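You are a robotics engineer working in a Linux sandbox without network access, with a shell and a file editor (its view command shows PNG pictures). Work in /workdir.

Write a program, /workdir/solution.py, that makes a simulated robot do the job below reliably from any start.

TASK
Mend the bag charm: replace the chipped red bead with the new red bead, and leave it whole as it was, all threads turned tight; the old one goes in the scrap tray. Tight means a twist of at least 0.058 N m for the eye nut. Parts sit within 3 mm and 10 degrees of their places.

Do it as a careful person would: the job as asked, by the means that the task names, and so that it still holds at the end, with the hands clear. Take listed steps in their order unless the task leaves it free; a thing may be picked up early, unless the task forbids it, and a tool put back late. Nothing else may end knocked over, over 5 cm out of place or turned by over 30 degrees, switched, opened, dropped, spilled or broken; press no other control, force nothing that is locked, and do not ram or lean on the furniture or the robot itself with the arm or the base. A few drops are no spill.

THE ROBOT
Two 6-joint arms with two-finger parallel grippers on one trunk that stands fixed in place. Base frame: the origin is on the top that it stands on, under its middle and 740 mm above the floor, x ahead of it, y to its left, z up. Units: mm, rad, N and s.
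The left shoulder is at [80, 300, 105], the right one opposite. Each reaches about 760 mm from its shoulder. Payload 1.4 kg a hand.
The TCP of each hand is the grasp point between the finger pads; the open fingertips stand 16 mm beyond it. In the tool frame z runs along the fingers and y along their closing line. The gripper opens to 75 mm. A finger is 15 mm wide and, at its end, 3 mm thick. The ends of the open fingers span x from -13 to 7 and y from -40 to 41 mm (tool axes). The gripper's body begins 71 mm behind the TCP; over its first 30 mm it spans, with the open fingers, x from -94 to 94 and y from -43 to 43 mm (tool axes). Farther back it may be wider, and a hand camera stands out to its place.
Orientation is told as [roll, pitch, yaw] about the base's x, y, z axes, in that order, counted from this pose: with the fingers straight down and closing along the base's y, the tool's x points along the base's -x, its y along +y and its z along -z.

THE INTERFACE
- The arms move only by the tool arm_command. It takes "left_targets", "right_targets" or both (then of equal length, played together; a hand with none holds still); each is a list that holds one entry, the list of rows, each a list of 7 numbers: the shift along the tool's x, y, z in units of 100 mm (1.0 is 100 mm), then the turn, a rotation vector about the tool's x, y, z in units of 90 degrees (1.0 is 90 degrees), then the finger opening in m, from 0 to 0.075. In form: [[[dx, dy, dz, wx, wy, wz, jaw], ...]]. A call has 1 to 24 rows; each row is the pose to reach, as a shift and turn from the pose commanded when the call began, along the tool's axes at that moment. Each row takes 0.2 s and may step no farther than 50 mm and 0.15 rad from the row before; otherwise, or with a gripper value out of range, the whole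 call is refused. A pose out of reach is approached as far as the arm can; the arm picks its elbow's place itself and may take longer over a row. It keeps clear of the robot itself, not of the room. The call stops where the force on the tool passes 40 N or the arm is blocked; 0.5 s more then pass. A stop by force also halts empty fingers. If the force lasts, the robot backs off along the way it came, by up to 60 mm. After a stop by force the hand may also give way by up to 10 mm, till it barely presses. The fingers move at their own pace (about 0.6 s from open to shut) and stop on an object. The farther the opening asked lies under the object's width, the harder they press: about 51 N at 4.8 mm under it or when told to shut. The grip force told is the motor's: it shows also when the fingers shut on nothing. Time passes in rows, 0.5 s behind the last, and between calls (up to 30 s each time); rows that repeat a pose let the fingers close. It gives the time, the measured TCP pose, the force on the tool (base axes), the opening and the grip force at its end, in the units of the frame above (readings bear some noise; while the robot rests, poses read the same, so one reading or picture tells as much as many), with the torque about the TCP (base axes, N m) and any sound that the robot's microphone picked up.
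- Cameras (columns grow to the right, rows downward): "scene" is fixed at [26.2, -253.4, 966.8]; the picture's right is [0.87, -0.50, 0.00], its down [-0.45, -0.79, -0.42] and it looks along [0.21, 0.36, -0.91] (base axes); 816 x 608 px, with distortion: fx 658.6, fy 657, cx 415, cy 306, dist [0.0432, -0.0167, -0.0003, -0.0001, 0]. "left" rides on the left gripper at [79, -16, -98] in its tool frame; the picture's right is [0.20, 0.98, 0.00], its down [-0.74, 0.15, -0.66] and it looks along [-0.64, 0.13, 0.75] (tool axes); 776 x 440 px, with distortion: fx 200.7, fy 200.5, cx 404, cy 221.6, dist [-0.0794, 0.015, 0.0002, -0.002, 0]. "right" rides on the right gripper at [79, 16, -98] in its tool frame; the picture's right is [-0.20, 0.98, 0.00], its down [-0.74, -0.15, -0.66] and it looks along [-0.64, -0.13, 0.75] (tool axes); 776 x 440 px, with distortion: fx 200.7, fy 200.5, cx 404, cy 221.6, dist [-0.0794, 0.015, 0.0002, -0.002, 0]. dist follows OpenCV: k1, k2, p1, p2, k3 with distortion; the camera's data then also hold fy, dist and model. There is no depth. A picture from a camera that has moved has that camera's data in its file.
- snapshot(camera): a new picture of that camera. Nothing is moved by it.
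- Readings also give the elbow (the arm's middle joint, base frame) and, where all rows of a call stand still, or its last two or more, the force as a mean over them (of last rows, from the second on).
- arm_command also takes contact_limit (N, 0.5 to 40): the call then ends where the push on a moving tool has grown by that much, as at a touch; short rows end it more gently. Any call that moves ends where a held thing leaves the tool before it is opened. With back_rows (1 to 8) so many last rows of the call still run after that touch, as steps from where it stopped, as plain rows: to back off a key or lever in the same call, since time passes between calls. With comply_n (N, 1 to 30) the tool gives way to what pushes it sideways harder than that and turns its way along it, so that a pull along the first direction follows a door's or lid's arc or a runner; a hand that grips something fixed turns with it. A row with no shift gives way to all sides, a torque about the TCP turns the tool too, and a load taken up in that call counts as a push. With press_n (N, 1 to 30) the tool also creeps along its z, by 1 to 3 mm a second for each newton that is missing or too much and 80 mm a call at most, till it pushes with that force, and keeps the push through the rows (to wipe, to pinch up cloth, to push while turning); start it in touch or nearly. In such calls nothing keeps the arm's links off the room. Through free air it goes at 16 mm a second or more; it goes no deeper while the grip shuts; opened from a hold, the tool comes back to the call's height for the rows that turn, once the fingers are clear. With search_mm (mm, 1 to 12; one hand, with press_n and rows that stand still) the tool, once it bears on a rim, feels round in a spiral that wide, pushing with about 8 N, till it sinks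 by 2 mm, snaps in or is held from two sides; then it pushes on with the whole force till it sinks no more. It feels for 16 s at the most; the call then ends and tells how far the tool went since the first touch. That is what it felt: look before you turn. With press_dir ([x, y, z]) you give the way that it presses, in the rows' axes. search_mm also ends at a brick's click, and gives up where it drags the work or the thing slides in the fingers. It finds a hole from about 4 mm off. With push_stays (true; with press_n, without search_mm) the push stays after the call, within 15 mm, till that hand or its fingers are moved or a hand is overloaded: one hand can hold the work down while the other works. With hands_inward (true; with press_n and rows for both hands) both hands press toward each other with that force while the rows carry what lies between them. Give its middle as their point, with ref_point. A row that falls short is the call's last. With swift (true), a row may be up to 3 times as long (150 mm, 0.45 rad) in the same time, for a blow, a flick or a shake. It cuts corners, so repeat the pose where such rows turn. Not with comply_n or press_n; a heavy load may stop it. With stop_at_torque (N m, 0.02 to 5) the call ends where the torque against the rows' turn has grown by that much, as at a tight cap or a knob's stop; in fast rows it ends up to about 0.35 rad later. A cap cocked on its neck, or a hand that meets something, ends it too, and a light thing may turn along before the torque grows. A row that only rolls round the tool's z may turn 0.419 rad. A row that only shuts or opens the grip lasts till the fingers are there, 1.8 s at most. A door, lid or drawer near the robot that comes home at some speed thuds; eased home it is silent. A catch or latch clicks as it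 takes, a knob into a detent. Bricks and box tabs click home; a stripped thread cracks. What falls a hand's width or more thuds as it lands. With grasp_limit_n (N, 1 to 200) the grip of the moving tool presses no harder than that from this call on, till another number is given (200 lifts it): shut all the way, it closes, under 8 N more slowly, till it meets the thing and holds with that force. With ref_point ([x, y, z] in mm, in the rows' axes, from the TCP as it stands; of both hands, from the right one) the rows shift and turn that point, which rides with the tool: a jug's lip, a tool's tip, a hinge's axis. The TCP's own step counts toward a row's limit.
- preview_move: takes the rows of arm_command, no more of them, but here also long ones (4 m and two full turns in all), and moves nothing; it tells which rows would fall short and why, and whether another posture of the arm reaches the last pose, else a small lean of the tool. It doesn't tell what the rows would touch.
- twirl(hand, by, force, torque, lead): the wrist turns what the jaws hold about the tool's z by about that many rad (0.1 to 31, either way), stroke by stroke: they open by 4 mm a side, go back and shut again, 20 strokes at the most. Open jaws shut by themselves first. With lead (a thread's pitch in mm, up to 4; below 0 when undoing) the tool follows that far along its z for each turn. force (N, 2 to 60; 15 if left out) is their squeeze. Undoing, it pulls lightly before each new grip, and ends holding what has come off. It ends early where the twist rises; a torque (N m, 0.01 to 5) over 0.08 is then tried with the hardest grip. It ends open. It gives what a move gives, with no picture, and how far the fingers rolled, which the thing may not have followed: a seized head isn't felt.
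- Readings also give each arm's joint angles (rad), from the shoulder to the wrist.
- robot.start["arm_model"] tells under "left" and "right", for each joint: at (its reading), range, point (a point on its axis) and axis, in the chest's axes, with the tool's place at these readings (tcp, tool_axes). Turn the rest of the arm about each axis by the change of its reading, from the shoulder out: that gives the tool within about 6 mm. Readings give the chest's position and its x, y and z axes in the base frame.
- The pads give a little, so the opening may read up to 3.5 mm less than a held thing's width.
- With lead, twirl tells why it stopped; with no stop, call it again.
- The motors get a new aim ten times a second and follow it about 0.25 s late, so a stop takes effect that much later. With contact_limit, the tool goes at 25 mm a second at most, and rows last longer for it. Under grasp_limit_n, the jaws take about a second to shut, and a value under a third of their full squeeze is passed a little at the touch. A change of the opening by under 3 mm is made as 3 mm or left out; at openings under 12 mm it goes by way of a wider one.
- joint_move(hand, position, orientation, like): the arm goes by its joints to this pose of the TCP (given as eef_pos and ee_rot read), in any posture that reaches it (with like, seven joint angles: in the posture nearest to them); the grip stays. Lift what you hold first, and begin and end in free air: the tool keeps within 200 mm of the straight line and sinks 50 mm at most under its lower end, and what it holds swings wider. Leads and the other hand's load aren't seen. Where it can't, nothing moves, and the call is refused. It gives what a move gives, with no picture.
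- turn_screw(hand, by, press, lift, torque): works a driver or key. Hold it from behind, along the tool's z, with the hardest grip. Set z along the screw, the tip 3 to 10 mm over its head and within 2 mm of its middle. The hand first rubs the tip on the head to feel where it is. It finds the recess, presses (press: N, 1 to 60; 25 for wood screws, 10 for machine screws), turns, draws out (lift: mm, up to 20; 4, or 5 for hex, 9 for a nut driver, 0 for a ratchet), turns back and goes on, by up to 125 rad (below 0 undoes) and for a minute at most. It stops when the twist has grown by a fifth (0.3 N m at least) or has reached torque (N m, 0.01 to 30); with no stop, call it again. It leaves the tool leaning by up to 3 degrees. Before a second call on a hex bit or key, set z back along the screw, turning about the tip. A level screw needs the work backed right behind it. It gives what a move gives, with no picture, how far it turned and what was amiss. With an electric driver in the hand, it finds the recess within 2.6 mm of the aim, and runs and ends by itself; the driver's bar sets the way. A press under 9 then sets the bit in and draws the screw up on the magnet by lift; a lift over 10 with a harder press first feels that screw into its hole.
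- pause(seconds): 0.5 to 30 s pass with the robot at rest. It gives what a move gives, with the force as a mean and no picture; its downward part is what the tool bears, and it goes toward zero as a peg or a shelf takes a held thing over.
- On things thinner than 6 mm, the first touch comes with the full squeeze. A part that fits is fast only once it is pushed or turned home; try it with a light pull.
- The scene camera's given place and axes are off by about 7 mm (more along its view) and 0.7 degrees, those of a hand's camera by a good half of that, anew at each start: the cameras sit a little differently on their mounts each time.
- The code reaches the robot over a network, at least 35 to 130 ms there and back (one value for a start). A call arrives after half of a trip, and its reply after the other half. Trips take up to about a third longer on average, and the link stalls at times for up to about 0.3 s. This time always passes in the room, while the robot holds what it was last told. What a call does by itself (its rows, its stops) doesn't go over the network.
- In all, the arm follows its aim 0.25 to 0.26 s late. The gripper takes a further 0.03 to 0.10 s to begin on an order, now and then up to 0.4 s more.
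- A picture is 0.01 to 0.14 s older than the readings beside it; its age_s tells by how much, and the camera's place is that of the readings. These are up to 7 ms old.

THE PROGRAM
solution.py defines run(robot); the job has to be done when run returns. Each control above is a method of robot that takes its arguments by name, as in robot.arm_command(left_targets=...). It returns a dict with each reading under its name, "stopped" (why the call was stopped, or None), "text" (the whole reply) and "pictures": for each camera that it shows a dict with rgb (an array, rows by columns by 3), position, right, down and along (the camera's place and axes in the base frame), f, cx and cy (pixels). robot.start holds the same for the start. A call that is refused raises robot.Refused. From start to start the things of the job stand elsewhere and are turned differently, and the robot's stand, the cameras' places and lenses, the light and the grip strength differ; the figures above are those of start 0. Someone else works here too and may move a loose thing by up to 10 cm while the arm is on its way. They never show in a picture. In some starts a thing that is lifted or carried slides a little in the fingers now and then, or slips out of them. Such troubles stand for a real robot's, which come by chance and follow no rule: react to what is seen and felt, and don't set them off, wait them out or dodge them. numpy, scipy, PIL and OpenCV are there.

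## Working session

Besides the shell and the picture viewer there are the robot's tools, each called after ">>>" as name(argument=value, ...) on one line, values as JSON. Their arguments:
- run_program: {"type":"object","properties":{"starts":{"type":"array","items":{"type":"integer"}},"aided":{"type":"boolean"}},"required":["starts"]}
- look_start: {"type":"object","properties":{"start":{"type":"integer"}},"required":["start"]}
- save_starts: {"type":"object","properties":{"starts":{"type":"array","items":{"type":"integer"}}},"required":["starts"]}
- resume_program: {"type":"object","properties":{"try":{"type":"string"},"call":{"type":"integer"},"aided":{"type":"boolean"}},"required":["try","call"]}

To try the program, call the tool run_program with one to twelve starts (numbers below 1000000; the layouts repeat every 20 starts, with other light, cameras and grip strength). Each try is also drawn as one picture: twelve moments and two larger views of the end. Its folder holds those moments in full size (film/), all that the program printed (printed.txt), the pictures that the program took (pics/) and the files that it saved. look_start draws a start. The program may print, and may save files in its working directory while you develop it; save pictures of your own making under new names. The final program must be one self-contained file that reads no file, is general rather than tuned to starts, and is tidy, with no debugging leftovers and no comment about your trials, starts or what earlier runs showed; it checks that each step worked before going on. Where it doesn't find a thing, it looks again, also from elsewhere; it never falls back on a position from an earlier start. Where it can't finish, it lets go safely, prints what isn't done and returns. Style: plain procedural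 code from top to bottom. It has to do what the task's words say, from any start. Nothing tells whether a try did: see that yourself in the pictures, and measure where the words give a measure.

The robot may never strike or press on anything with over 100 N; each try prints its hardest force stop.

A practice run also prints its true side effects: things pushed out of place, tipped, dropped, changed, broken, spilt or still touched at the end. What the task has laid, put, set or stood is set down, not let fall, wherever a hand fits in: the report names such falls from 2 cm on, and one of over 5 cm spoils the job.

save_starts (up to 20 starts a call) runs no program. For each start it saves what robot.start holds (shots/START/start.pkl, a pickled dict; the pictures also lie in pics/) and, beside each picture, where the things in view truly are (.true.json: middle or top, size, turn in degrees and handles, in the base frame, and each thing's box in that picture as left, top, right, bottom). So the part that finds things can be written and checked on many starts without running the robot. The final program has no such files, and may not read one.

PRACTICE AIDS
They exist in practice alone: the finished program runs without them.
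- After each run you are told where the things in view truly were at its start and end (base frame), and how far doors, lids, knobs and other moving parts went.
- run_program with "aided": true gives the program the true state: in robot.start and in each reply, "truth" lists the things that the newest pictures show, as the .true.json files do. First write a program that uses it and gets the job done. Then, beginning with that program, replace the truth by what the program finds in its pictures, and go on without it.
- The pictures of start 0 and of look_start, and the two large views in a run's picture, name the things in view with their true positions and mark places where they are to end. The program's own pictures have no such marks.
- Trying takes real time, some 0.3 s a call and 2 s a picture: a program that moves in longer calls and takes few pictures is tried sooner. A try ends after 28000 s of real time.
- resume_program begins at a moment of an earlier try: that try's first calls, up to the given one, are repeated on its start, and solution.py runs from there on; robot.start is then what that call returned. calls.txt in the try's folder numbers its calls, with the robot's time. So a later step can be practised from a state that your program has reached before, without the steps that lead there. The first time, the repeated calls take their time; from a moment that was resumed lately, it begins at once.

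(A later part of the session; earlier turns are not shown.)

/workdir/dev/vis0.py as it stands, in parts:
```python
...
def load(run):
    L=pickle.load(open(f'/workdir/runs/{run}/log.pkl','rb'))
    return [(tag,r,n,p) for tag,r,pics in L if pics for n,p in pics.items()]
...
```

View /workdir/runs/043_start104/film.png

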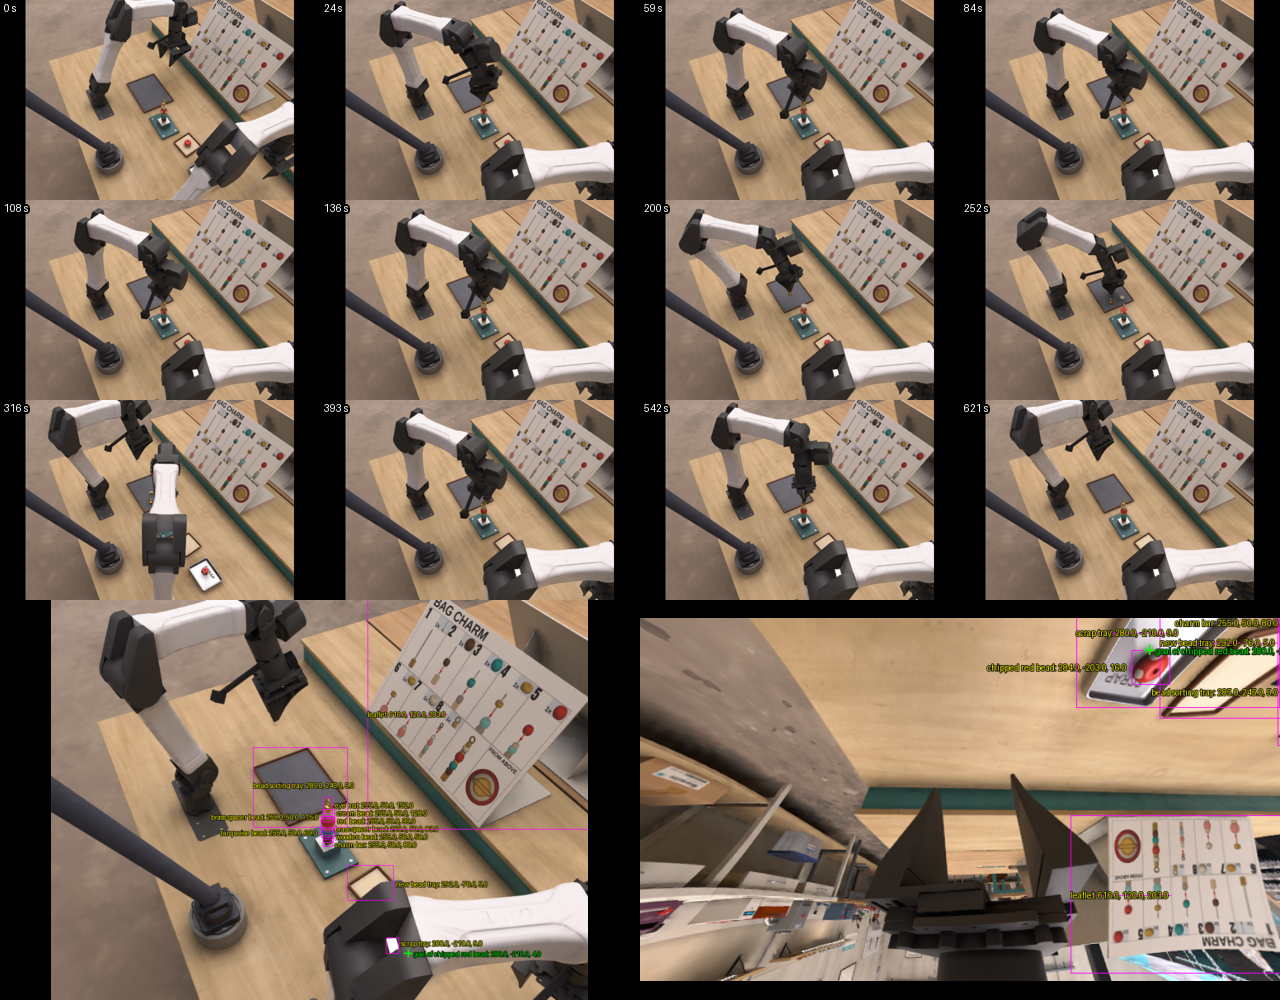

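>>> run_program(starts=[112,113,114,115,116,117,118,119,120,127,133,146])

```text
start 112: the program ran to its end; ended at 618 s after 461 calls; force stops 0; side effects: none; picture: runs/044_start112/film.png
truly, at the start (base frame, mm): wooden bead middle [255.0, 50.0, 50.0], turned -90.0 degrees; turquoise bead middle [255.0, 50.0, 69.0], turned -90.0 degrees; brass spacer bead middle [255.0, 50.0, 83.0], turned -90.0 degrees; red bead middle [329.0, -69.0, 16.0], turned -86.0 degrees; brass spacer bead middle [255.0, 50.0, 115.0], turned -90.0 degrees; cream bead middle [255.0, 50.0, 128.0], turned -90.0 degrees; eye nut middle [255.0, 50.0, 152.0], turned -90.0 degrees; chipped red bead middle [255.0, 50.0, 99.0], turned -90.0 degrees; charm scrap top [280.0, -210.0, 4.0], turned -90.0 degrees; bead sorting tray middle [285.0, 245.0, 5.0], turned -90.0 degrees; scrap tray middle [280.0, -210.0, 9.0], turned -90.0 degrees; new bead tray middle [329.0, -69.0, 5.0], turned -86.0 degrees; leaflet middle [627.0, 50.0, 203.0], turned -90.0 degrees
truly, at the end (base frame, mm): wooden bead middle [255.0, 50.0, 50.0], turned -93.0 degrees; turquoise bead middle [255.0, 50.0, 69.0], turned -93.0 degrees; brass spacer bead middle [255.0, 50.0, 83.0], turned -93.0 degrees; red bead middle [255.0, 50.0, 99.0], turned -105.0 degrees; brass spacer bead middle [255.0, 50.0, 115.0], turned -91.0 degrees; cream bead middle [255.0, 50.0, 128.0], turned -86.0 degrees; eye nut middle [255.0, 50.0, 152.0], turned -88.0 degrees; chipped red bead middle [285.0, -206.0, 16.0], turned -86.0 degrees; charm scrap top [280.0, -210.0, 4.0], turned -90.0 degrees; bead sorting tray middle [285.0, 245.0, 5.0], turned -90.0 degrees; scrap tray middle [280.0, -210.0, 9.0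], turned -90.0 degrees; charm bar middle [255.0, 50.0, 80.0], turned -92.0 degrees; new bead tray middle [329.0, -69.0, 5.0], turned -86.0 degrees; leaflet middle [627.0, 50.0, 203.0], turned -90.0 degrees
The eye nut is down on its seat and took a twist of 0.12 N m.
The charm is mended, and the chipped bead lies in the scrap tray.

start 113: the program ran to its end; ended at 639 s after 471 calls; force stops 0; side effects: none; picture: runs/044_start113/film.png
truly, at the start (base frame, mm): wooden bead middle [255.0, 0.0, 50.0], turned -90.0 degrees; turquoise bead middle [255.0, 0.0, 69.0], turned -90.0 degrees; brass spacer bead middle [255.0, 0.0, 83.0], turned -90.0 degrees; red bead middle [308.0, -134.0, 16.0], turned -71.0 degrees; brass spacer bead middle [255.0, 0.0, 115.0], turned -90.0 degrees; cream bead middle [255.0, 0.0, 128.0], turned -90.0 degrees; eye nut middle [255.0, 0.0, 152.0], turned -90.0 degrees; chipped red bead middle [255.0, 0.0, 99.0], turned -90.0 degrees; charm scrap top [280.0, -260.0, 4.0], turned -90.0 degrees; scrap tray middle [280.0, -260.0, 9.0], turned -90.0 degrees; bead sorting tray middle [285.0, 195.0, 5.0], turned -90.0 degrees; new bead tray middle [308.0, -134.0, 5.0], turned -71.0 degrees; charm bar middle [255.0, 0.0, 80.0], turned -90.0 degrees; leaflet middle [627.0, 0.0, 203.0], turned -90.0 degrees
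truly, at the end (base frame, mm): wooden bead middle [255.0, 0.0, 50.0], turned -89.0 degrees; turquoise bead middle [255.0, 0.0, 69.0], turned -90.0 degrees; brass spacer bead middle [255.0, 0.0, 83.0], turned -89.0 degrees; red bead middle [255.0, 0.0, 99.0], turned -97.0 degrees; brass spacer bead middle [255.0, 0.0, 115.0], turned -87.0 degrees; cream bead middle [256.0, 0.0, 128.0], turned -87.0 degrees; eye nut middle [255.0, 0.0, 152.0], turned -89.0 degrees; chipped red bead middle [286.0, -255.0, 16.0], turned -87.0 degrees; charm scrap top [280.0, -260.0, 4.0], turned -90.0 degrees; scrap tray middle [280.0, -260.0, 9.0], turned -90.0 degrees; bead sorting tray middle [286.0, 195.0, 5.0], turned -90.0 degrees; new bead tray middle [308.0, -134.0, 5.0], turned -71.0 degrees; charm bar middle [255.0, 0.0, 80.0], turned -92.0 degrees
The eye nut is down on its seat and took a twist of 0.17 N m.
The charm is mended, and the chipped bead lies in the scrap tray.

start 114: the program ran to its end; ended at 626 s after 466 calls; force stops 0; side effects: none; picture: runs/044_start114/film.png
truly, at the start (base frame, mm): wooden bead middle [205.0, 100.0, 50.0], turned -90.0 degrees; turquoise bead middle [205.0, 100.0, 69.0], turned -90.0 degrees; brass spacer bead middle [205.0, 100.0, 83.0], turned -90.0 degrees; red bead middle [208.0, -42.0, 16.0], turned -106.0 degrees; brass spacer bead middle [205.0, 100.0, 115.0], turned -90.0 degrees; cream bead middle [205.0, 100.0, 128.0], turned -90.0 degrees; eye nut middle [205.0, 100.0, 152.0], turned -90.0 degrees; chipped red bead middle [205.0, 100.0, 99.0], turned -90.0 degrees; charm scrap top [230.0, -160.0, 4.0], turned -90.0 degrees; bead sorting tray middle [235.0, 295.0, 5.0], turned -90.0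 degrees; scrap tray middle [230.0, -160.0, 9.0], turned -90.0 degrees; leaflet middle [570.0, 117.0, 203.0], turned -89.0 degrees; charm bar middle [205.0, 100.0, 80.0], turned -90.0 degrees; new bead tray middle [208.0, -42.0, 5.0], turned -106.0 degrees
truly, at the end (base frame, mm): wooden bead middle [205.0, 100.0, 50.0], turned -90.0 degrees; turquoise bead middle [205.0, 100.0, 69.0], turned -90.0 degrees; brass spacer bead middle [205.0, 100.0, 83.0], turned -90.0 degrees; red bead middle [205.0, 100.0, 99.0], turned -138.0 degrees; brass spacer bead middle [205.0, 100.0, 115.0], turned -88.0 degrees; cream bead middle [205.0, 100.0, 128.0], turned -89.0 degrees; eye nut middle [205.0, 100.0, 152.0], turned -91.0 degrees; chipped red bead middle [235.0, -152.0, 16.0], turned -73.0 degrees; charm scrap top [230.0, -160.0, 4.0], turned -90.0 degrees; bead sorting tray middle [235.0, 293.0, 5.0], turned -90.0 degrees; scrap tray middle [230.0, -160.0, 9.0], turned -90.0 degrees; charm bar middle [205.0, 100.0, 80.0], turned -93.0 degrees; leaflet middle [570.0, 117.0, 203.0], turned -89.0 degrees; new bead tray middle [208.0, -42.0, 5.0], turned -106.0 degrees
The eye nut is down on its seat and took a twist of 0.15 N m.
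The charm is mended, and the chipped bead lies in the scrap tray.

start 115: the program ran to its end; ended at 622 s after 474 calls; force stops 0; side effects: none; picture: runs/044_start115/film.png
truly, at the start (base frame, mm): wooden bead middle [255.0, 100.0, 50.0], turned -90.0 degrees; turquoise bead middle [255.0, 100.0, 69.0], turned -90.0 degrees; brass spacer bead middle [255.0, 100.0, 83.0], turned -90.0 degrees; red bead middle [335.0, -26.0, 16.0], turned -106.0 degrees; brass spacer bead middle [255.0, 100.0, 115.0], turned -90.0 degrees; cream bead middle [255.0, 100.0, 128.0], turned -90.0 degrees; eye nut middle [255.0, 100.0, 152.0], turned -90.0 degrees; chipped red bead middle [255.0, 100.0, 99.0], turned -90.0 degrees; charm scrap top [280.0, -160.0, 4.0], turned -90.0 degrees; bead sorting tray middle [285.0, 295.0, 5.0], turned -90.0 degrees; scrap tray middle [280.0, -160.0, 9.0], turned -90.0 degrees; charm bar middle [255.0, 100.0, 80.0], turned -90.0 degrees; leaflet middle [616.0, 91.0, 203.0], turned -90.0 degrees; new bead tray middle [335.0, -26.0, 5.0], turned -106.0 degrees
truly, at the end (base frame, mm): wooden bead middle [255.0, 100.0, 50.0], turned -94.0 degrees; turquoise bead middle [255.0, 100.0, 69.0], turned -94.0 degrees; brass spacer bead middle [255.0, 100.0, 83.0], turned -95.0 degrees; red bead middle [255.0, 100.0, 99.0], turned -141.0 degrees; brass spacer bead middle [255.0, 100.0, 115.0], turned -92.0 degrees; cream bead middle [255.0, 100.0, 128.0], turned -93.0 degrees; eye nut middle [255.0, 100.0, 152.0], turned -86.0 degrees; chipped red bead middle [282.0, -154.0, 16.0], turned -70.0 degrees; charm scrap top [280.0, -160.0, 4.0], turned -90.0 degrees; bead sorting tray middle [286.0, 296.0, 5.0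], turned -90.0 degrees; scrap tray middle [280.0, -160.0, 9.0], turned -90.0 degrees; charm bar middle [255.0, 100.0, 80.0], turned -92.0 degrees; new bead tray middle [336.0, -26.0, 5.0], turned -106.0 degrees; leaflet middle [616.0, 91.0, 203.0], turned -90.0 degrees
The eye nut is down on its seat and took a twist of 0.13 N m.
The charm is mended, and the chipped bead lies in the scrap tray.

start 116: the program ran to its end; ended at 617 s after 470 calls; force stops 0; side effects: none; picture: runs/044_start116/film.png
truly, at the start (base frame, mm): wooden bead middle [255.0, 50.0, 50.0], turned -90.0 degrees; turquoise bead middle [255.0, 50.0, 69.0], turned -90.0 degrees; brass spacer bead middle [255.0, 50.0, 83.0], turned -90.0 degrees; red bead middle [289.0, -72.0, 16.0], turned -71.0 degrees; brass spacer bead middle [255.0, 50.0, 115.0], turned -90.0 degrees; cream bead middle [255.0, 50.0, 128.0], turned -90.0 degrees; eye nut middle [255.0, 50.0, 152.0], turned -90.0 degrees; chipped red bead middle [255.0, 50.0, 99.0], turned -90.0 degrees; charm scrap top [280.0, -210.0, 4.0], turned -90.0 degrees; bead sorting tray middle [285.0, 245.0, 5.0], turned -90.0 degrees; scrap tray middle [280.0, -210.0, 9.0], turned -90.0 degrees; new bead tray middle [289.0, -72.0, 5.0], turned -71.0 degrees; charm bar middle [255.0, 50.0, 80.0], turned -90.0 degrees; leaflet middle [627.0, 50.0, 203.0], turned -90.0 degrees
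truly, at the end (base frame, mm): wooden bead middle [255.0, 50.0, 50.0], turned -85.0 degrees; turquoise bead middle [255.0, 50.0, 69.0], turned -85.0 degrees; brass spacer bead middle [255.0, 50.0, 83.0], turned -86.0 degrees; red bead middle [255.0, 50.0, 99.0], turned -102.0 degrees; brass spacer bead middle [255.0, 50.0, 115.0], turned -83.0 degrees; cream bead middle [255.0, 50.0, 128.0], turned -82.0 degrees; eye nut middle [255.0, 50.0, 152.0], turned -89.0 degrees; chipped red bead middle [286.0, -205.0, 16.0], turned -77.0 degrees; charm scrap top [280.0, -210.0, 4.0], turned -90.0 degrees; bead sorting tray middle [285.0, 245.0, 5.0], turned -90.0 degrees; scrap tray middle [280.0, -210.0, 9.0], turned -90.0 degrees; new bead tray middle [289.0, -72.0, 5.0], turned -71.0 degrees; charm bar middle [255.0, 50.0, 80.0], turned -91.0 degrees; leaflet middle [627.0, 50.0, 203.0], turned -90.0 degrees
The eye nut is down on its seat and took a twist of 0.14 N m.
The charm is mended, and the chipped bead lies in the scrap tray.

start 117: the program ran to its end; ended at 622 s after 472 calls; force stops 0; side effects: none; picture: runs/044_start117/film.png
truly, at the start (base frame, mm): wooden bead middle [255.0, 50.0, 50.0], turned -90.0 degrees; turquoise bead middle [255.0, 50.0, 69.0], turned -90.0 degrees; brass spacer bead middle [255.0, 50.0, 83.0], turned -90.0 degrees; red bead middle [201.0, -84.0, 16.0], turned -83.0 degrees; brass spacer bead middle [255.0, 50.0, 115.0], turned -90.0 degrees; cream bead middle [255.0, 50.0, 128.0], turned -90.0 degrees; eye nut middle [255.0, 50.0, 152.0], turned -90.0 degrees; chipped red bead middle [255.0, 50.0, 99.0], turned -90.0 degrees; charm scrap top [280.0, -210.0, 4.0], turned -90.0 degrees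; bead sorting tray middle [285.0, 245.0, 5.0], turned -90.0 degrees; scrap tray middle [280.0, -210.0, 9.0], turned -90.0 degrees; leaflet middle [621.0, 143.0, 203.0], turned -91.0 degrees; charm bar middle [255.0, 50.0, 80.0], turned -90.0 degrees; new bead tray middle [201.0, -84.0, 5.0], turned -83.0 degrees
truly, at the end (base frame, mm): wooden bead middle [255.0, 49.0, 50.0], turned -95.0 degrees; turquoise bead middle [255.0, 49.0, 69.0], turned -94.0 degrees; brass spacer bead middle [255.0, 49.0, 83.0], turned -94.0 degrees; red bead middle [255.0, 49.0, 99.0], turned -104.0 degrees; brass spacer bead middle [255.0, 49.0, 115.0], turned -88.0 degrees; cream bead middle [255.0, 49.0, 128.0], turned -99.0 degrees; eye nut middle [255.0, 50.0, 152.0], turned -89.0 degrees; chipped red bead middle [285.0, -203.0, 16.0], turned -79.0 degrees; charm scrap top [280.0, -210.0, 4.0], turned -90.0 degrees; bead sorting tray middle [286.0, 246.0, 5.0], turned -90.0 degrees; scrap tray middle [280.0, -210.0, 9.0], turned -90.0 degrees; new bead tray middle [201.0, -84.0, 5.0], turned -83.0 degrees; charm bar middle [255.0, 50.0, 80.0], turned -91.0 degrees; leaflet middle [621.0, 143.0, 203.0], turned -91.0 degrees
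The eye nut is down on its seat and took a twist of 0.15 N m.
The charm is mended, and the chipped bead lies in the scrap tray.

start 118: the program ran to its end; ended at 640 s after 487 calls; force stops 0; side effects: none; picture: runs/044_start118/film.png
truly, at the start (base frame, mm): wooden bead middle [255.0, 50.0, 50.0], turned -90.0 degrees; turquoise bead middle [255.0, 50.0, 69.0], turned -90.0 degrees; brass spacer bead middle [255.0, 50.0, 83.0], turned -90.0 degrees; red bead middle [332.0, -89.0, 16.0], turned -105.0 degrees; brass spacer bead middle [255.0, 50.0, 115.0], turned -90.0 degrees; cream bead middle [255.0, 50.0, 128.0], turned -90.0 degrees; eye nut middle [255.0, 50.0, 152.0], turned -90.0 degrees; chipped red bead middle [255.0, 50.0, 99.0], turned -90.0 degrees; charm scrap top [280.0, -210.0, 4.0], turned -90.0 degrees; bead sorting tray middle [285.0, 245.0, 5.0], turned -90.0 degrees; scrap tray middle [280.0, -210.0, 9.0], turned -90.0 degrees; new bead tray middle [332.0, -89.0, 5.0], turned -105.0 degrees; charm bar middle [255.0, 50.0, 80.0], turned -90.0 degrees; leaflet middle [623.0, 91.0, 203.0], turned -90.0 degrees
truly, at the end (base frame, mm): wooden bead middle [255.0, 50.0, 50.0], turned -96.0 degrees; turquoise bead middle [255.0, 50.0, 69.0], turned -96.0 degrees; brass spacer bead middle [255.0, 50.0, 83.0], turned -96.0 degrees; red bead middle [255.0, 49.0, 99.0], turned -137.0 degrees; brass spacer bead middle [255.0, 49.0, 115.0], turned -98.0 degrees; cream bead middle [255.0, 50.0, 128.0], turned -64.0 degrees; eye nut middle [255.0, 50.0, 152.0], turned -91.0 degrees; chipped red bead middle [282.0, -202.0, 16.0], turned -87.0 degrees; charm scrap top [280.0, -210.0, 4.0], turned -90.0 degrees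; bead sorting tray middle [286.0, 243.0, 5.0], turned -90.0 degrees; scrap tray middle [280.0, -210.0, 9.0], turned -90.0 degrees; charm bar middle [255.0, 50.0, 80.0], turned -92.0 degrees; new bead tray middle [332.0, -89.0, 5.0], turned -105.0 degrees; leaflet middle [623.0, 91.0, 203.0], turned -90.0 degrees
Setback: the cream bead is no longer where it was seen.
The eye nut is down on its seat and took a twist of 0.14 N m.
The charm is mended, and the chipped bead lies in the scrap tray.

start 119: the program ran to its end; ended at 659 s after 501 calls; force stops 0; side effects: none; picture: runs/044_start119/film.png
truly, at the start (base frame, mm): wooden bead middle [255.0, 0.0, 50.0], turned -90.0 degrees; turquoise bead middle [255.0, 0.0, 69.0], turned -90.0 degrees; brass spacer bead middle [255.0, 0.0, 83.0], turned -90.0 degrees; red bead middle [282.0, -119.0, 16.0], turned -86.0 degrees; brass spacer bead middle [255.0, 0.0, 115.0], turned -90.0 degrees; cream bead middle [255.0, 0.0, 128.0], turned -90.0 degrees; eye nut middle [255.0, 0.0, 152.0], turned -90.0 degrees; chipped red bead middle [255.0, 0.0, 99.0], turned -90.0 degrees; charm scrap top [280.0, -260.0, 4.0], turned -90.0 degrees; scrap tray middle [280.0, -260.0, 9.0], turned -90.0 degrees; bead sorting tray middle [285.0, 195.0, 5.0], turned -90.0 degrees; new bead tray middle [282.0, -119.0, 5.0], turned -86.0 degrees; charm bar middle [255.0, 0.0, 80.0], turned -90.0 degrees; leaflet middle [627.0, 0.0, 203.0], turned -90.0 degrees
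truly, at the end (base frame, mm): wooden bead middle [255.0, 0.0, 50.0], turned -93.0 degrees; turquoise bead middle [255.0, 0.0, 69.0], turned -93.0 degrees; brass spacer bead middle [255.0, 0.0, 83.0], turned -92.0 degrees; red bead middle [255.0, 0.0, 99.0], turned -123.0 degrees; brass spacer bead middle [254.0, 0.0, 115.0], turned -97.0 degrees; cream bead middle [255.0, 0.0, 128.0], turned -101.0 degrees; eye nut middle [255.0, 0.0, 152.0], turned -88.0 degrees; chipped red bead middle [287.0, -255.0, 16.0], turned -78.0 degrees; charm scrap top [280.0, -260.0, 4.0], turned -90.0 degrees; scrap tray middle [280.0, -260.0, 9.0], turned -90.0 degrees; bead sorting tray middle [285.0, 195.0, 5.0], turned -90.0 degrees; new bead tray middle [282.0, -119.0, 5.0], turned -86.0 degrees; charm bar middle [255.0, 0.0, 80.0], turned -92.0 degrees
Setback: the new bead slipped out of the fingers.
The eye nut is down on its seat and took a twist of 0.12 N m.
The charm is mended, and the chipped bead lies in the scrap tray.

start 120: the program ran to its end; ended at 652 s after 457 calls; force stops 0; side effects: none; picture: runs/044_start120/film.png
truly, at the start (base frame, mm): wooden bead middle [205.0, 100.0, 50.0], turned -90.0 degrees; turquoise bead middle [205.0, 100.0, 69.0], turned -90.0 degrees; brass spacer bead middle [205.0, 100.0, 83.0], turned -90.0 degrees; red bead middle [263.0, -41.0, 16.0], turned -116.0 degrees; brass spacer bead middle [205.0, 100.0, 115.0], turned -90.0 degrees; cream bead middle [205.0, 100.0, 128.0], turned -90.0 degrees; eye nut middle [205.0, 100.0, 152.0], turned -90.0 degrees; chipped red bead middle [205.0, 100.0, 99.0], turned -90.0 degrees; charm scrap top [230.0, -160.0, 4.0], turned -90.0 degrees; bead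 sorting tray middle [235.0, 295.0, 5.0], turned -90.0 degrees; scrap tray middle [230.0, -160.0, 9.0], turned -90.0 degrees; leaflet middle [577.0, 100.0, 203.0], turned -90.0 degrees; charm bar middle [205.0, 100.0, 80.0], turned -90.0 degrees; new bead tray middle [263.0, -41.0, 5.0], turned -116.0 degrees
truly, at the end (base frame, mm): wooden bead middle [205.0, 100.0, 50.0], turned -86.0 degrees; turquoise bead middle [205.0, 100.0, 69.0], turned -86.0 degrees; brass spacer bead middle [205.0, 100.0, 83.0], turned -86.0 degrees; red bead middle [205.0, 100.0, 99.0], turned -147.0 degrees; brass spacer bead middle [205.0, 99.0, 115.0], turned -91.0 degrees; cream bead middle [205.0, 100.0, 128.0], turned -85.0 degrees; eye nut middle [205.0, 100.0, 152.0], turned -89.0 degrees; chipped red bead middle [232.0, -154.0, 16.0], turned -68.0 degrees; charm scrap top [230.0, -160.0, 4.0], turned -90.0 degrees; bead sorting tray middle [234.0, 293.0, 5.0], turned -90.0 degrees; scrap tray middle [230.0, -160.0, 9.0], turned -90.0 degrees; charm bar middle [205.0, 100.0, 80.0], turned -92.0 degrees; new bead tray middle [263.0, -41.0, 5.0], turned -116.0 degrees; leaflet middle [577.0, 100.0, 203.0], turned -90.0 degrees
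The eye nut is down on its seat and took a twist of 0.15 N m.
The charm is mended, and the chipped bead lies in the scrap tray.

start 127: the program ran to its end; ended at 620 s after 446 calls; force stops 0; side effects: none; picture: runs/044_start127/film.png
truly, at the start (base frame, mm): wooden bead middle [255.0, 100.0, 50.0], turned -90.0 degrees; turquoise bead middle [255.0, 100.0, 69.0], turned -90.0 degrees; brass spacer bead middle [255.0, 100.0, 83.0], turned -90.0 degrees; red bead middle [330.0, -32.0, 16.0], turned -88.0 degrees; brass spacer bead middle [255.0, 100.0, 115.0], turned -90.0 degrees; cream bead middle [255.0, 100.0, 128.0], turned -90.0 degrees; eye nut middle [255.0, 100.0, 152.0], turned -90.0 degrees; chipped red bead middle [255.0, 100.0, 99.0], turned -90.0 degrees; charm scrap top [151.0, 65.0, 4.0], turned 173.0 degrees; bead sorting tray middle [285.0, 295.0, 5.0], turned -90.0 degrees; charm bar middle [255.0, 100.0, 80.0], turned -90.0 degrees; new bead tray middle [330.0, -32.0, 5.0], turned -88.0 degrees; leaflet middle [627.0, 100.0, 203.0], turned -90.0 degrees; scrap tray middle [151.0, 65.0, 9.0], turned 173.0 degrees
truly, at the end (base frame, mm): wooden bead middle [255.0, 99.0, 50.0], turned -90.0 degrees; turquoise bead middle [255.0, 99.0, 69.0], turned -90.0 degrees; brass spacer bead middle [255.0, 99.0, 83.0], turned -90.0 degrees; red bead middle [255.0, 100.0, 99.0], turned -114.0 degrees; brass spacer bead middle [255.0, 100.0, 115.0], turned -87.0 degrees; cream bead middle [255.0, 100.0, 128.0], turned -87.0 degrees; eye nut middle [255.0, 100.0, 152.0], turned -88.0 degrees; chipped red bead middle [157.0, 74.0, 16.0], turned -107.0 degrees; charm scrap top [151.0, 65.0, 4.0], turned 173.0 degrees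; bead sorting tray middle [285.0, 295.0, 5.0], turned -90.0 degrees; charm bar middle [255.0, 100.0, 80.0], turned -92.0 degrees; scrap tray middle [151.0, 65.0, 9.0], turned 173.0 degrees; new bead tray middle [330.0, -32.0, 5.0], turned -88.0 degrees; leaflet middle [627.0, 100.0, 203.0], turned -90.0 degrees
The eye nut is down on its seat and took a twist of 0.13 N m.
The charm is mended, and the chipped bead lies in the scrap tray.

start 133: the program ran to its end; ended at 665 s after 474 calls; force stops 0; side effects: none; picture: runs/044_start133/film.png
truly, at the start (base frame, mm): wooden bead middle [255.0, 0.0, 50.0], turned -90.0 degrees; turquoise bead middle [255.0, 0.0, 69.0], turned -90.0 degrees; brass spacer bead middle [255.0, 0.0, 83.0], turned -90.0 degrees; red bead middle [308.0, -134.0, 16.0], turned -71.0 degrees; brass spacer bead middle [255.0, 0.0, 115.0], turned -90.0 degrees; cream bead middle [255.0, 0.0, 128.0], turned -90.0 degrees; eye nut middle [255.0, 0.0, 152.0], turned -90.0 degrees; chipped red bead middle [255.0, 0.0, 99.0], turned -90.0 degrees; charm scrap top [280.0, -260.0, 4.0], turned -90.0 degrees; scrap tray middle [280.0, -260.0, 9.0], turned -90.0 degrees; bead sorting tray middle [285.0, 195.0, 5.0], turned -90.0 degrees; new bead tray middle [308.0, -134.0, 5.0], turned -71.0 degrees; charm bar middle [255.0, 0.0, 80.0], turned -90.0 degrees; leaflet middle [627.0, 0.0, 203.0], turned -90.0 degrees
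truly, at the end (base frame, mm): wooden bead middle [255.0, 0.0, 50.0], turned -95.0 degrees; turquoise bead middle [255.0, 0.0, 69.0], turned -95.0 degrees; brass spacer bead middle [255.0, 0.0, 83.0], turned -95.0 degrees; red bead middle [255.0, 0.0, 99.0], turned -106.0 degrees; brass spacer bead middle [255.0, 0.0, 115.0], turned -96.0 degrees; cream bead middle [255.0, 0.0, 128.0], turned -98.0 degrees; eye nut middle [255.0, 0.0, 152.0], turned -89.0 degrees; chipped red bead middle [289.0, -255.0, 16.0], turned -85.0 degrees; charm scrap top [280.0, -260.0, 4.0], turned -90.0 degrees; scrap tray middle [280.0, -260.0, 9.0], turned -90.0 degrees; bead sorting tray middle [285.0, 195.0, 5.0], turned -90.0 degrees; new bead tray middle [308.0, -134.0, 5.0], turned -71.0 degrees; charm bar middle [255.0, 0.0, 80.0], turned -92.0 degrees
The eye nut is down on its seat and took a twist of 0.14 N m.
The charm is mended, and the chipped bead lies in the scrap tray.

start 146: the program ran to its end; ended at 612 s after 465 calls; force stops 0; side effects: none; picture: runs/044_start146/film.png
truly, at the start (base frame, mm): wooden bead middle [205.0, 50.0, 50.0], turned -90.0 degrees; turquoise bead middle [205.0, 50.0, 69.0], turned -90.0 degrees; brass spacer bead middle [205.0, 50.0, 83.0], turned -90.0 degrees; red bead middle [177.0, -81.0, 16.0], turned -123.0 degrees; brass spacer bead middle [205.0, 50.0, 115.0], turned -90.0 degrees; cream bead middle [205.0, 50.0, 128.0], turned -90.0 degrees; eye nut middle [205.0, 50.0, 152.0], turned -90.0 degrees; chipped red bead middle [205.0, 50.0, 99.0], turned -90.0 degrees; charm scrap top [230.0, -210.0, 4.0], turned -90.0 degrees; bead sorting tray middle [235.0, 245.0, 5.0], turned -90.0 degrees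; scrap tray middle [230.0, -210.0, 9.0], turned -90.0 degrees; leaflet middle [577.0, 50.0, 203.0], turned -90.0 degrees; charm bar middle [205.0, 50.0, 80.0], turned -90.0 degrees; new bead tray middle [177.0, -81.0, 5.0], turned -123.0 degrees
truly, at the end (base frame, mm): wooden bead middle [205.0, 50.0, 50.0], turned -89.0 degrees; turquoise bead middle [205.0, 50.0, 69.0], turned -89.0 degrees; brass spacer bead middle [205.0, 50.0, 83.0], turned -89.0 degrees; red bead middle [205.0, 50.0, 99.0], turned -140.0 degrees; brass spacer bead middle [205.0, 50.0, 115.0], turned -93.0 degrees; cream bead middle [205.0, 50.0, 128.0], turned -101.0 degrees; eye nut middle [205.0, 50.0, 152.0], turned -87.0 degrees; chipped red bead middle [240.0, -203.0, 16.0], turned -84.0 degrees; charm scrap top [230.0, -210.0, 4.0], turned -90.0 degrees; bead sorting tray middle [235.0, 245.0, 5.0], turned -90.0 degrees; scrap tray middle [230.0, -210.0, 9.0], turned -90.0 degrees; new bead tray middle [177.0, -81.0, 5.0], turned -123.0 degrees; charm bar middle [205.0, 50.0, 80.0], turned -92.0 degrees; leaflet middle [577.0, 50.0, 203.0], turned -90.0 degrees
The eye nut is down on its seat and took a twist of 0.14 N m.
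The charm is mended, and the chipped bead lies in the scrap tray.
```

```bash
cd /workdir; md5sum solution.py dev/final_a.py; ls runs/044_start119; cat runs/044_start119/printed.txt; head -3 runs/044_start119/calls.txt | cut -c1-250; grep -n -i -E "left the tool|thud|stopped" runs/044_start119/calls.txt | cut -c1-260; echo; grep -l -i -E "thud|crack" runs/04[34]_start*/calls.txt; for s in 043_start104 044_start118 044_start119; do echo $s; ls runs/$s/pics | grep png | tr '\n' ' ' | cut -c500-1500; echo; done
```

```text
770ab3a418e6ed8947ef71691c12ccaa  solution.py
770ab3a418e6ed8947ef71691c12ccaa  dev/final_a.py
calls.txt
film
film.png
pics
printed.txt
solution.py
Setback: the new bead slipped out of the fingers.
The eye nut is down on its seat and took a twist of 0.12 N m.
The charm is mended, and the chipped bead lies in the scrap tray.
1 2.0 s arm_command
2 2.0 s snapshot
3 2.3 s snapshot

043_start104
 168_left.png 172_left.png 174_left.png 176_left.png 178_left.png 179_left.png 182_left.png 185_left.png 195_left.png 197_left.png 200_left.png 207_left.png 209_left.png 211_left.png 213_left.png 214_left.png 217_left.png 220_left.png 230_left.png 234_right.png 236_right.png 243_right.png 245_right.png 247_right.png 249_right.png 251_right.png 253_right.png 256_right.png 257_right.png 260_right.png 262_right.png 273_right.png 277_right.png 278_right.png 281_right.png 283_right.png 289_right.png 291_right.png 295_right.png 301_right.png 305_left.png 307_left.png 312_left.png 314_left.png 318_left.png 323_left.png 326_left.png 328_left.png 334_left.png 336_left.png 340_left.png 345_left.png 348_left.png 350_left.png 357_left.png 359_left.png 363_left.png 373_left.png 383_left.png 394_left.png 407_left.png 418_left.png 427_left.png 437_left.png 448_left.png 458_left.png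 469_left.png 478_left.png 490_left.png 512_left.png 515_right.png 

044_start118
 167_left.png 168_left.png 172_left.png 174_left.png 184_left.png 187_left.png 189_left.png 196_left.png 198_left.png 200_left.png 202_left.png 203_left.png 207_left.png 209_left.png 219_left.png 223_right.png 225_right.png 232_right.png 234_right.png 237_right.png 239_right.png 241_right.png 243_right.png 244_right.png 247_right.png 249_right.png 261_right.png 264_right.png 266_right.png 270_right.png 272_right.png 277_right.png 281_right.png 285_right.png 291_right.png 296_left.png 298_left.png 303_left.png 305_left.png 307_left.png 313_left.png 316_left.png 317_left.png 320_left.png 322_left.png 326_left.png 328_left.png 331_left.png 337_left.png 340_left.png 342_left.png 346_left.png 348_left.png 351_left.png 353_left.png 359_left.png 361_left.png 366_left.png 368_left.png 373_left.png 377_left.png 379_left.png 389_left.png 402_left.png 415_left.png 425_left.png 437_left.png 450_left.png 459_left.png 471_left.png 482_left.png 492_left.png 502_left.png 511_left.png 531_left.png 534_r

044_start119
 159_left.png 170_left.png 172_left.png 174_left.png 182_left.png 184_left.png 186_left.png 187_left.png 190_left.png 193_left.png 203_left.png 205_left.png 208_left.png 212_left.png 214_left.png 216_left.png 218_left.png 219_left.png 222_left.png 225_left.png 236_left.png 240_right.png 242_right.png 249_right.png 251_right.png 253_right.png 255_right.png 257_right.png 259_right.png 262_right.png 263_right.png 266_right.png 268_right.png 279_right.png 283_right.png 285_right.png 291_right.png 293_right.png 297_left.png 300_left.png 302_left.png 306_left.png 308_left.png 312_left.png 317_left.png 321_left.png 323_left.png 328_left.png 333_left.png 337_left.png 339_left.png 343_left.png 345_left.png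 348_left.png 353_left.png 356_left.png 359_left.png 365_left.png 367_left.png 371_left.png 376_left.png 380_left.png 382_left.png 386_left.png 388_left.png 392_left.png 394_left.png 404_left.png 415_left.png 424_left.png 435_left.png 446_left.png 456_left.png 467_left.png 477_left.png 488_left
```

```bash
cd /workdir; python3 - <<'EOF'
import cv2,json,numpy as np
def sheet(items,out):
    ims=[]
    for run,n in items:
        im=cv2.imread(f'runs/{run}/pics/{n}.png')[::-1,::-1].copy()
        im=im[60:440,170:600].copy()
        p=json.load(open(f'runs/{run}/pics/{n}.json'))['position']
        cv2.putText(im,f'{run[-3:]} {n} z{p[2]:.0f}',(4,18),0,0.55,(0,255,0),2); ims.append(im)
    while len(ims)%4: ims.append(ims[0]*0)
    cv2.imwrite(out,np.vstack([np.hstack(ims[i:i+4]) for i in range(0,len(ims),4)]))
sheet([('044_start119',f'{n}_right') for n in (266,268,279,283,285,291,293)]+[('044_start119','297_left')],'dev/s119.png')
sheet([('043_start104',f'{n}_right') for n in (256,257,260,262,273,277,278,281)],'dev/s104.png')
EOF
sed -n '255,296p' runs/044_start119/calls.txt | tr '\n' ';'; ls runs/044_start119/pics | grep right.png | tr '\n' ' '
```

```text
255 312.7 s arm_command;256 312.8 s snapshot;257 314.8 s arm_command;258 314.9 s snapshot;259 319.4 s arm_command;260 323.1 s arm_command;261 323.1 s snapshot;262 323.8 s preview_move;263 327.0 s arm_command;264 327.1 s snapshot;265 328.8 s arm_command;266 328.9 s snapshot;267 329.7 s arm_command;268 330.7 s arm_command;269 332.1 s arm_command;270 332.3 s snapshot;271 335.4 s arm_command;272 335.4 s snapshot;273 336.3 s arm_command;274 337.1 s arm_command;275 337.9 s arm_command;276 338.0 s snapshot;277 339.1 s arm_command;278 339.8 s arm_command;279 340.6 s arm_command;280 340.7 s snapshot;281 341.6 s arm_command;282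 342.4 s arm_command;283 343.1 s arm_command;284 343.2 s snapshot;285 345.1 s arm_command;286 345.1 s snapshot;287 346.4 s arm_command;288 347.2 s arm_command;289 348.0 s arm_command;290 348.8 s arm_command;291 348.8 s snapshot;292 350.7 s arm_command;293 353.3 s arm_command;294 354.3 s arm_command;295 356.2 s arm_command;296 356.2 s snapshot;000_right.png 005_right.png 006_right.png 007_right.png 011_right.png 240_right.png 242_right.png 249_right.png 251_right.png 253_right.png 255_right.png 257_right.png 259_right.png 262_right.png 263_right.png 266_right.png 268_right.png 279_right.png 283_right.png 285_right.png 291_right.png 293_right.png 549_right.png 
```

View /workdir/dev/s119.png

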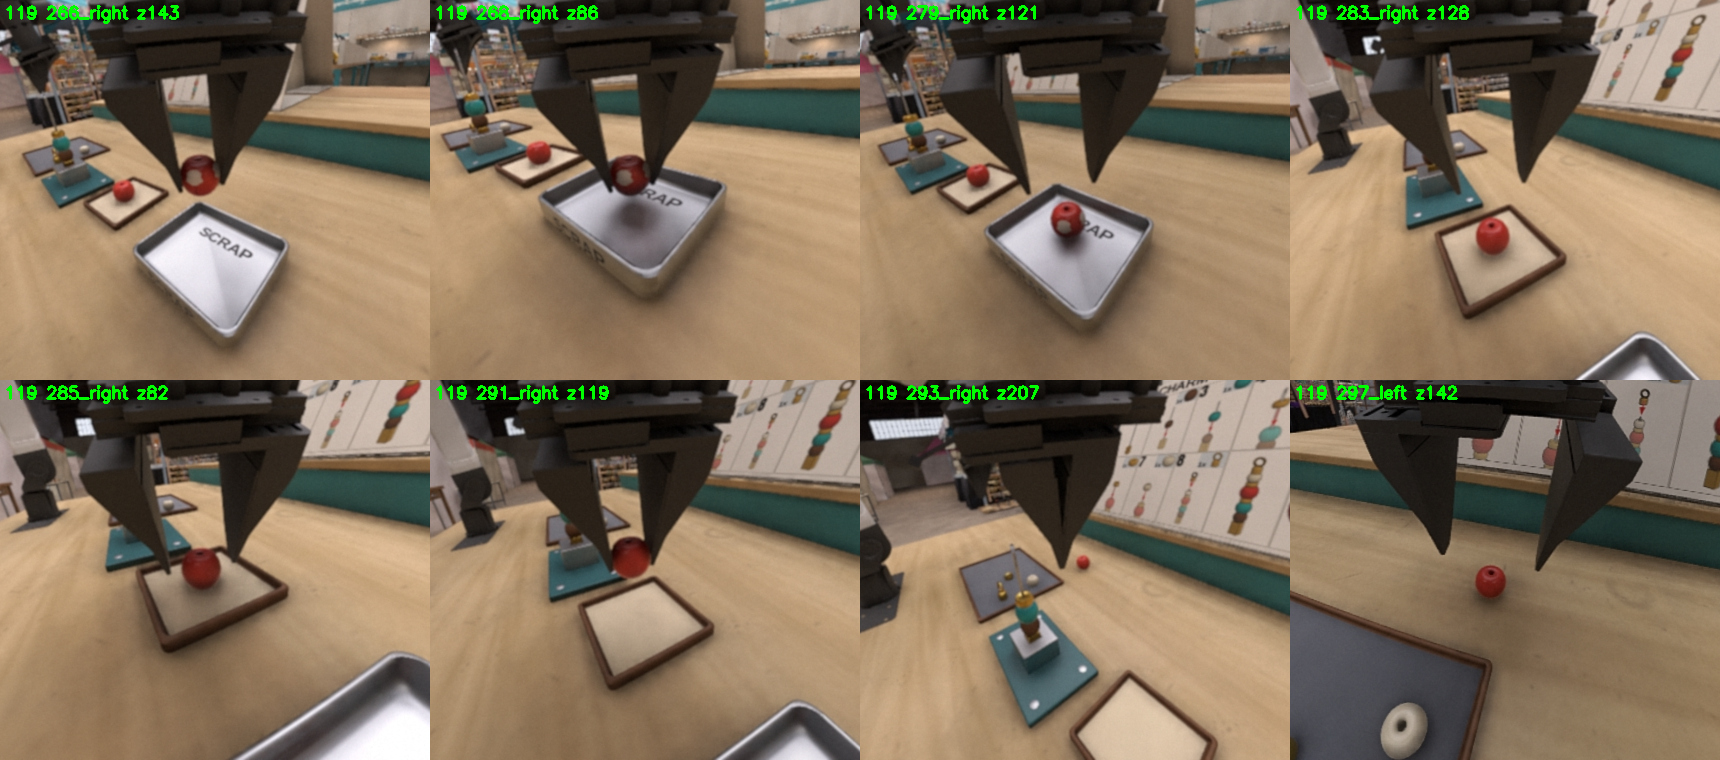

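```bash
cd /workdir; python3 - <<'EOF'
import cv2,json,numpy as np
items=[('043_start104',f'{n}_right') for n in (273,277,278,281)]+[('044_start118',f'{n}_left') for n in (184,316,317,320)]+[('044_start118',f'{n}_left') for n in (322,326,328,331)]
ims=[]
for run,n in items:
    im=cv2.imread(f'runs/{run}/pics/{n}.png')[::-1,::-1][60:440,170:600].copy()
    cv2.putText(im,f'{run[-3:]} {n}',(4,18),0,0.55,(0,255,0),2); ims.append(im)
cv2.imwrite('dev/s2.png',np.vstack([np.hstack(ims[i:i+4]) for i in range(0,12,4)]))
EOF
grep -h "twist of" runs/04[34]_start*/printed.txt | awk '{print $(NF-2)}' | sort -n | sed -n '1p;$p'; grep -c Setback runs/04[34]_start*/printed.txt | grep -v ":0"; cmp solution.py runs/044_start146/solution.py && echo same
```

```text
0.12
0.17
runs/043_start104/printed.txt:1
runs/044_start118/printed.txt:1
runs/044_start119/printed.txt:1
same
```

View /workdir/dev/s2.png

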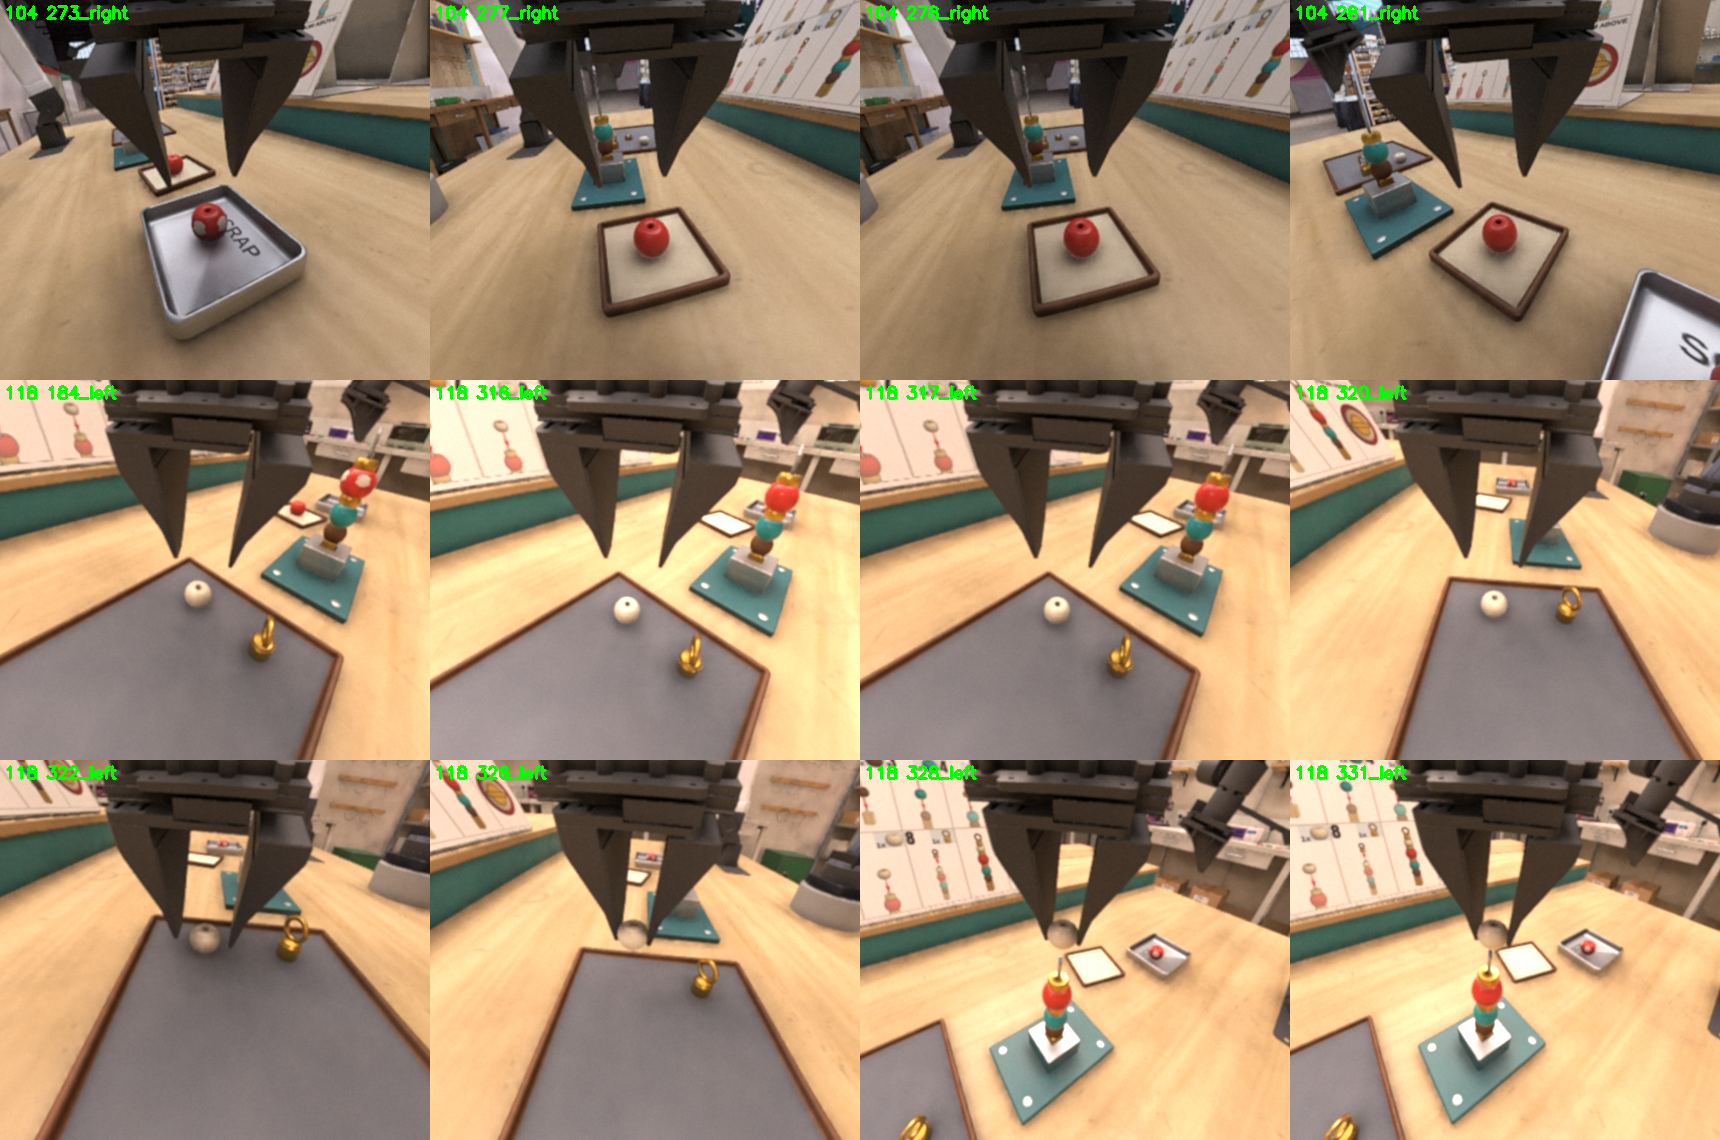

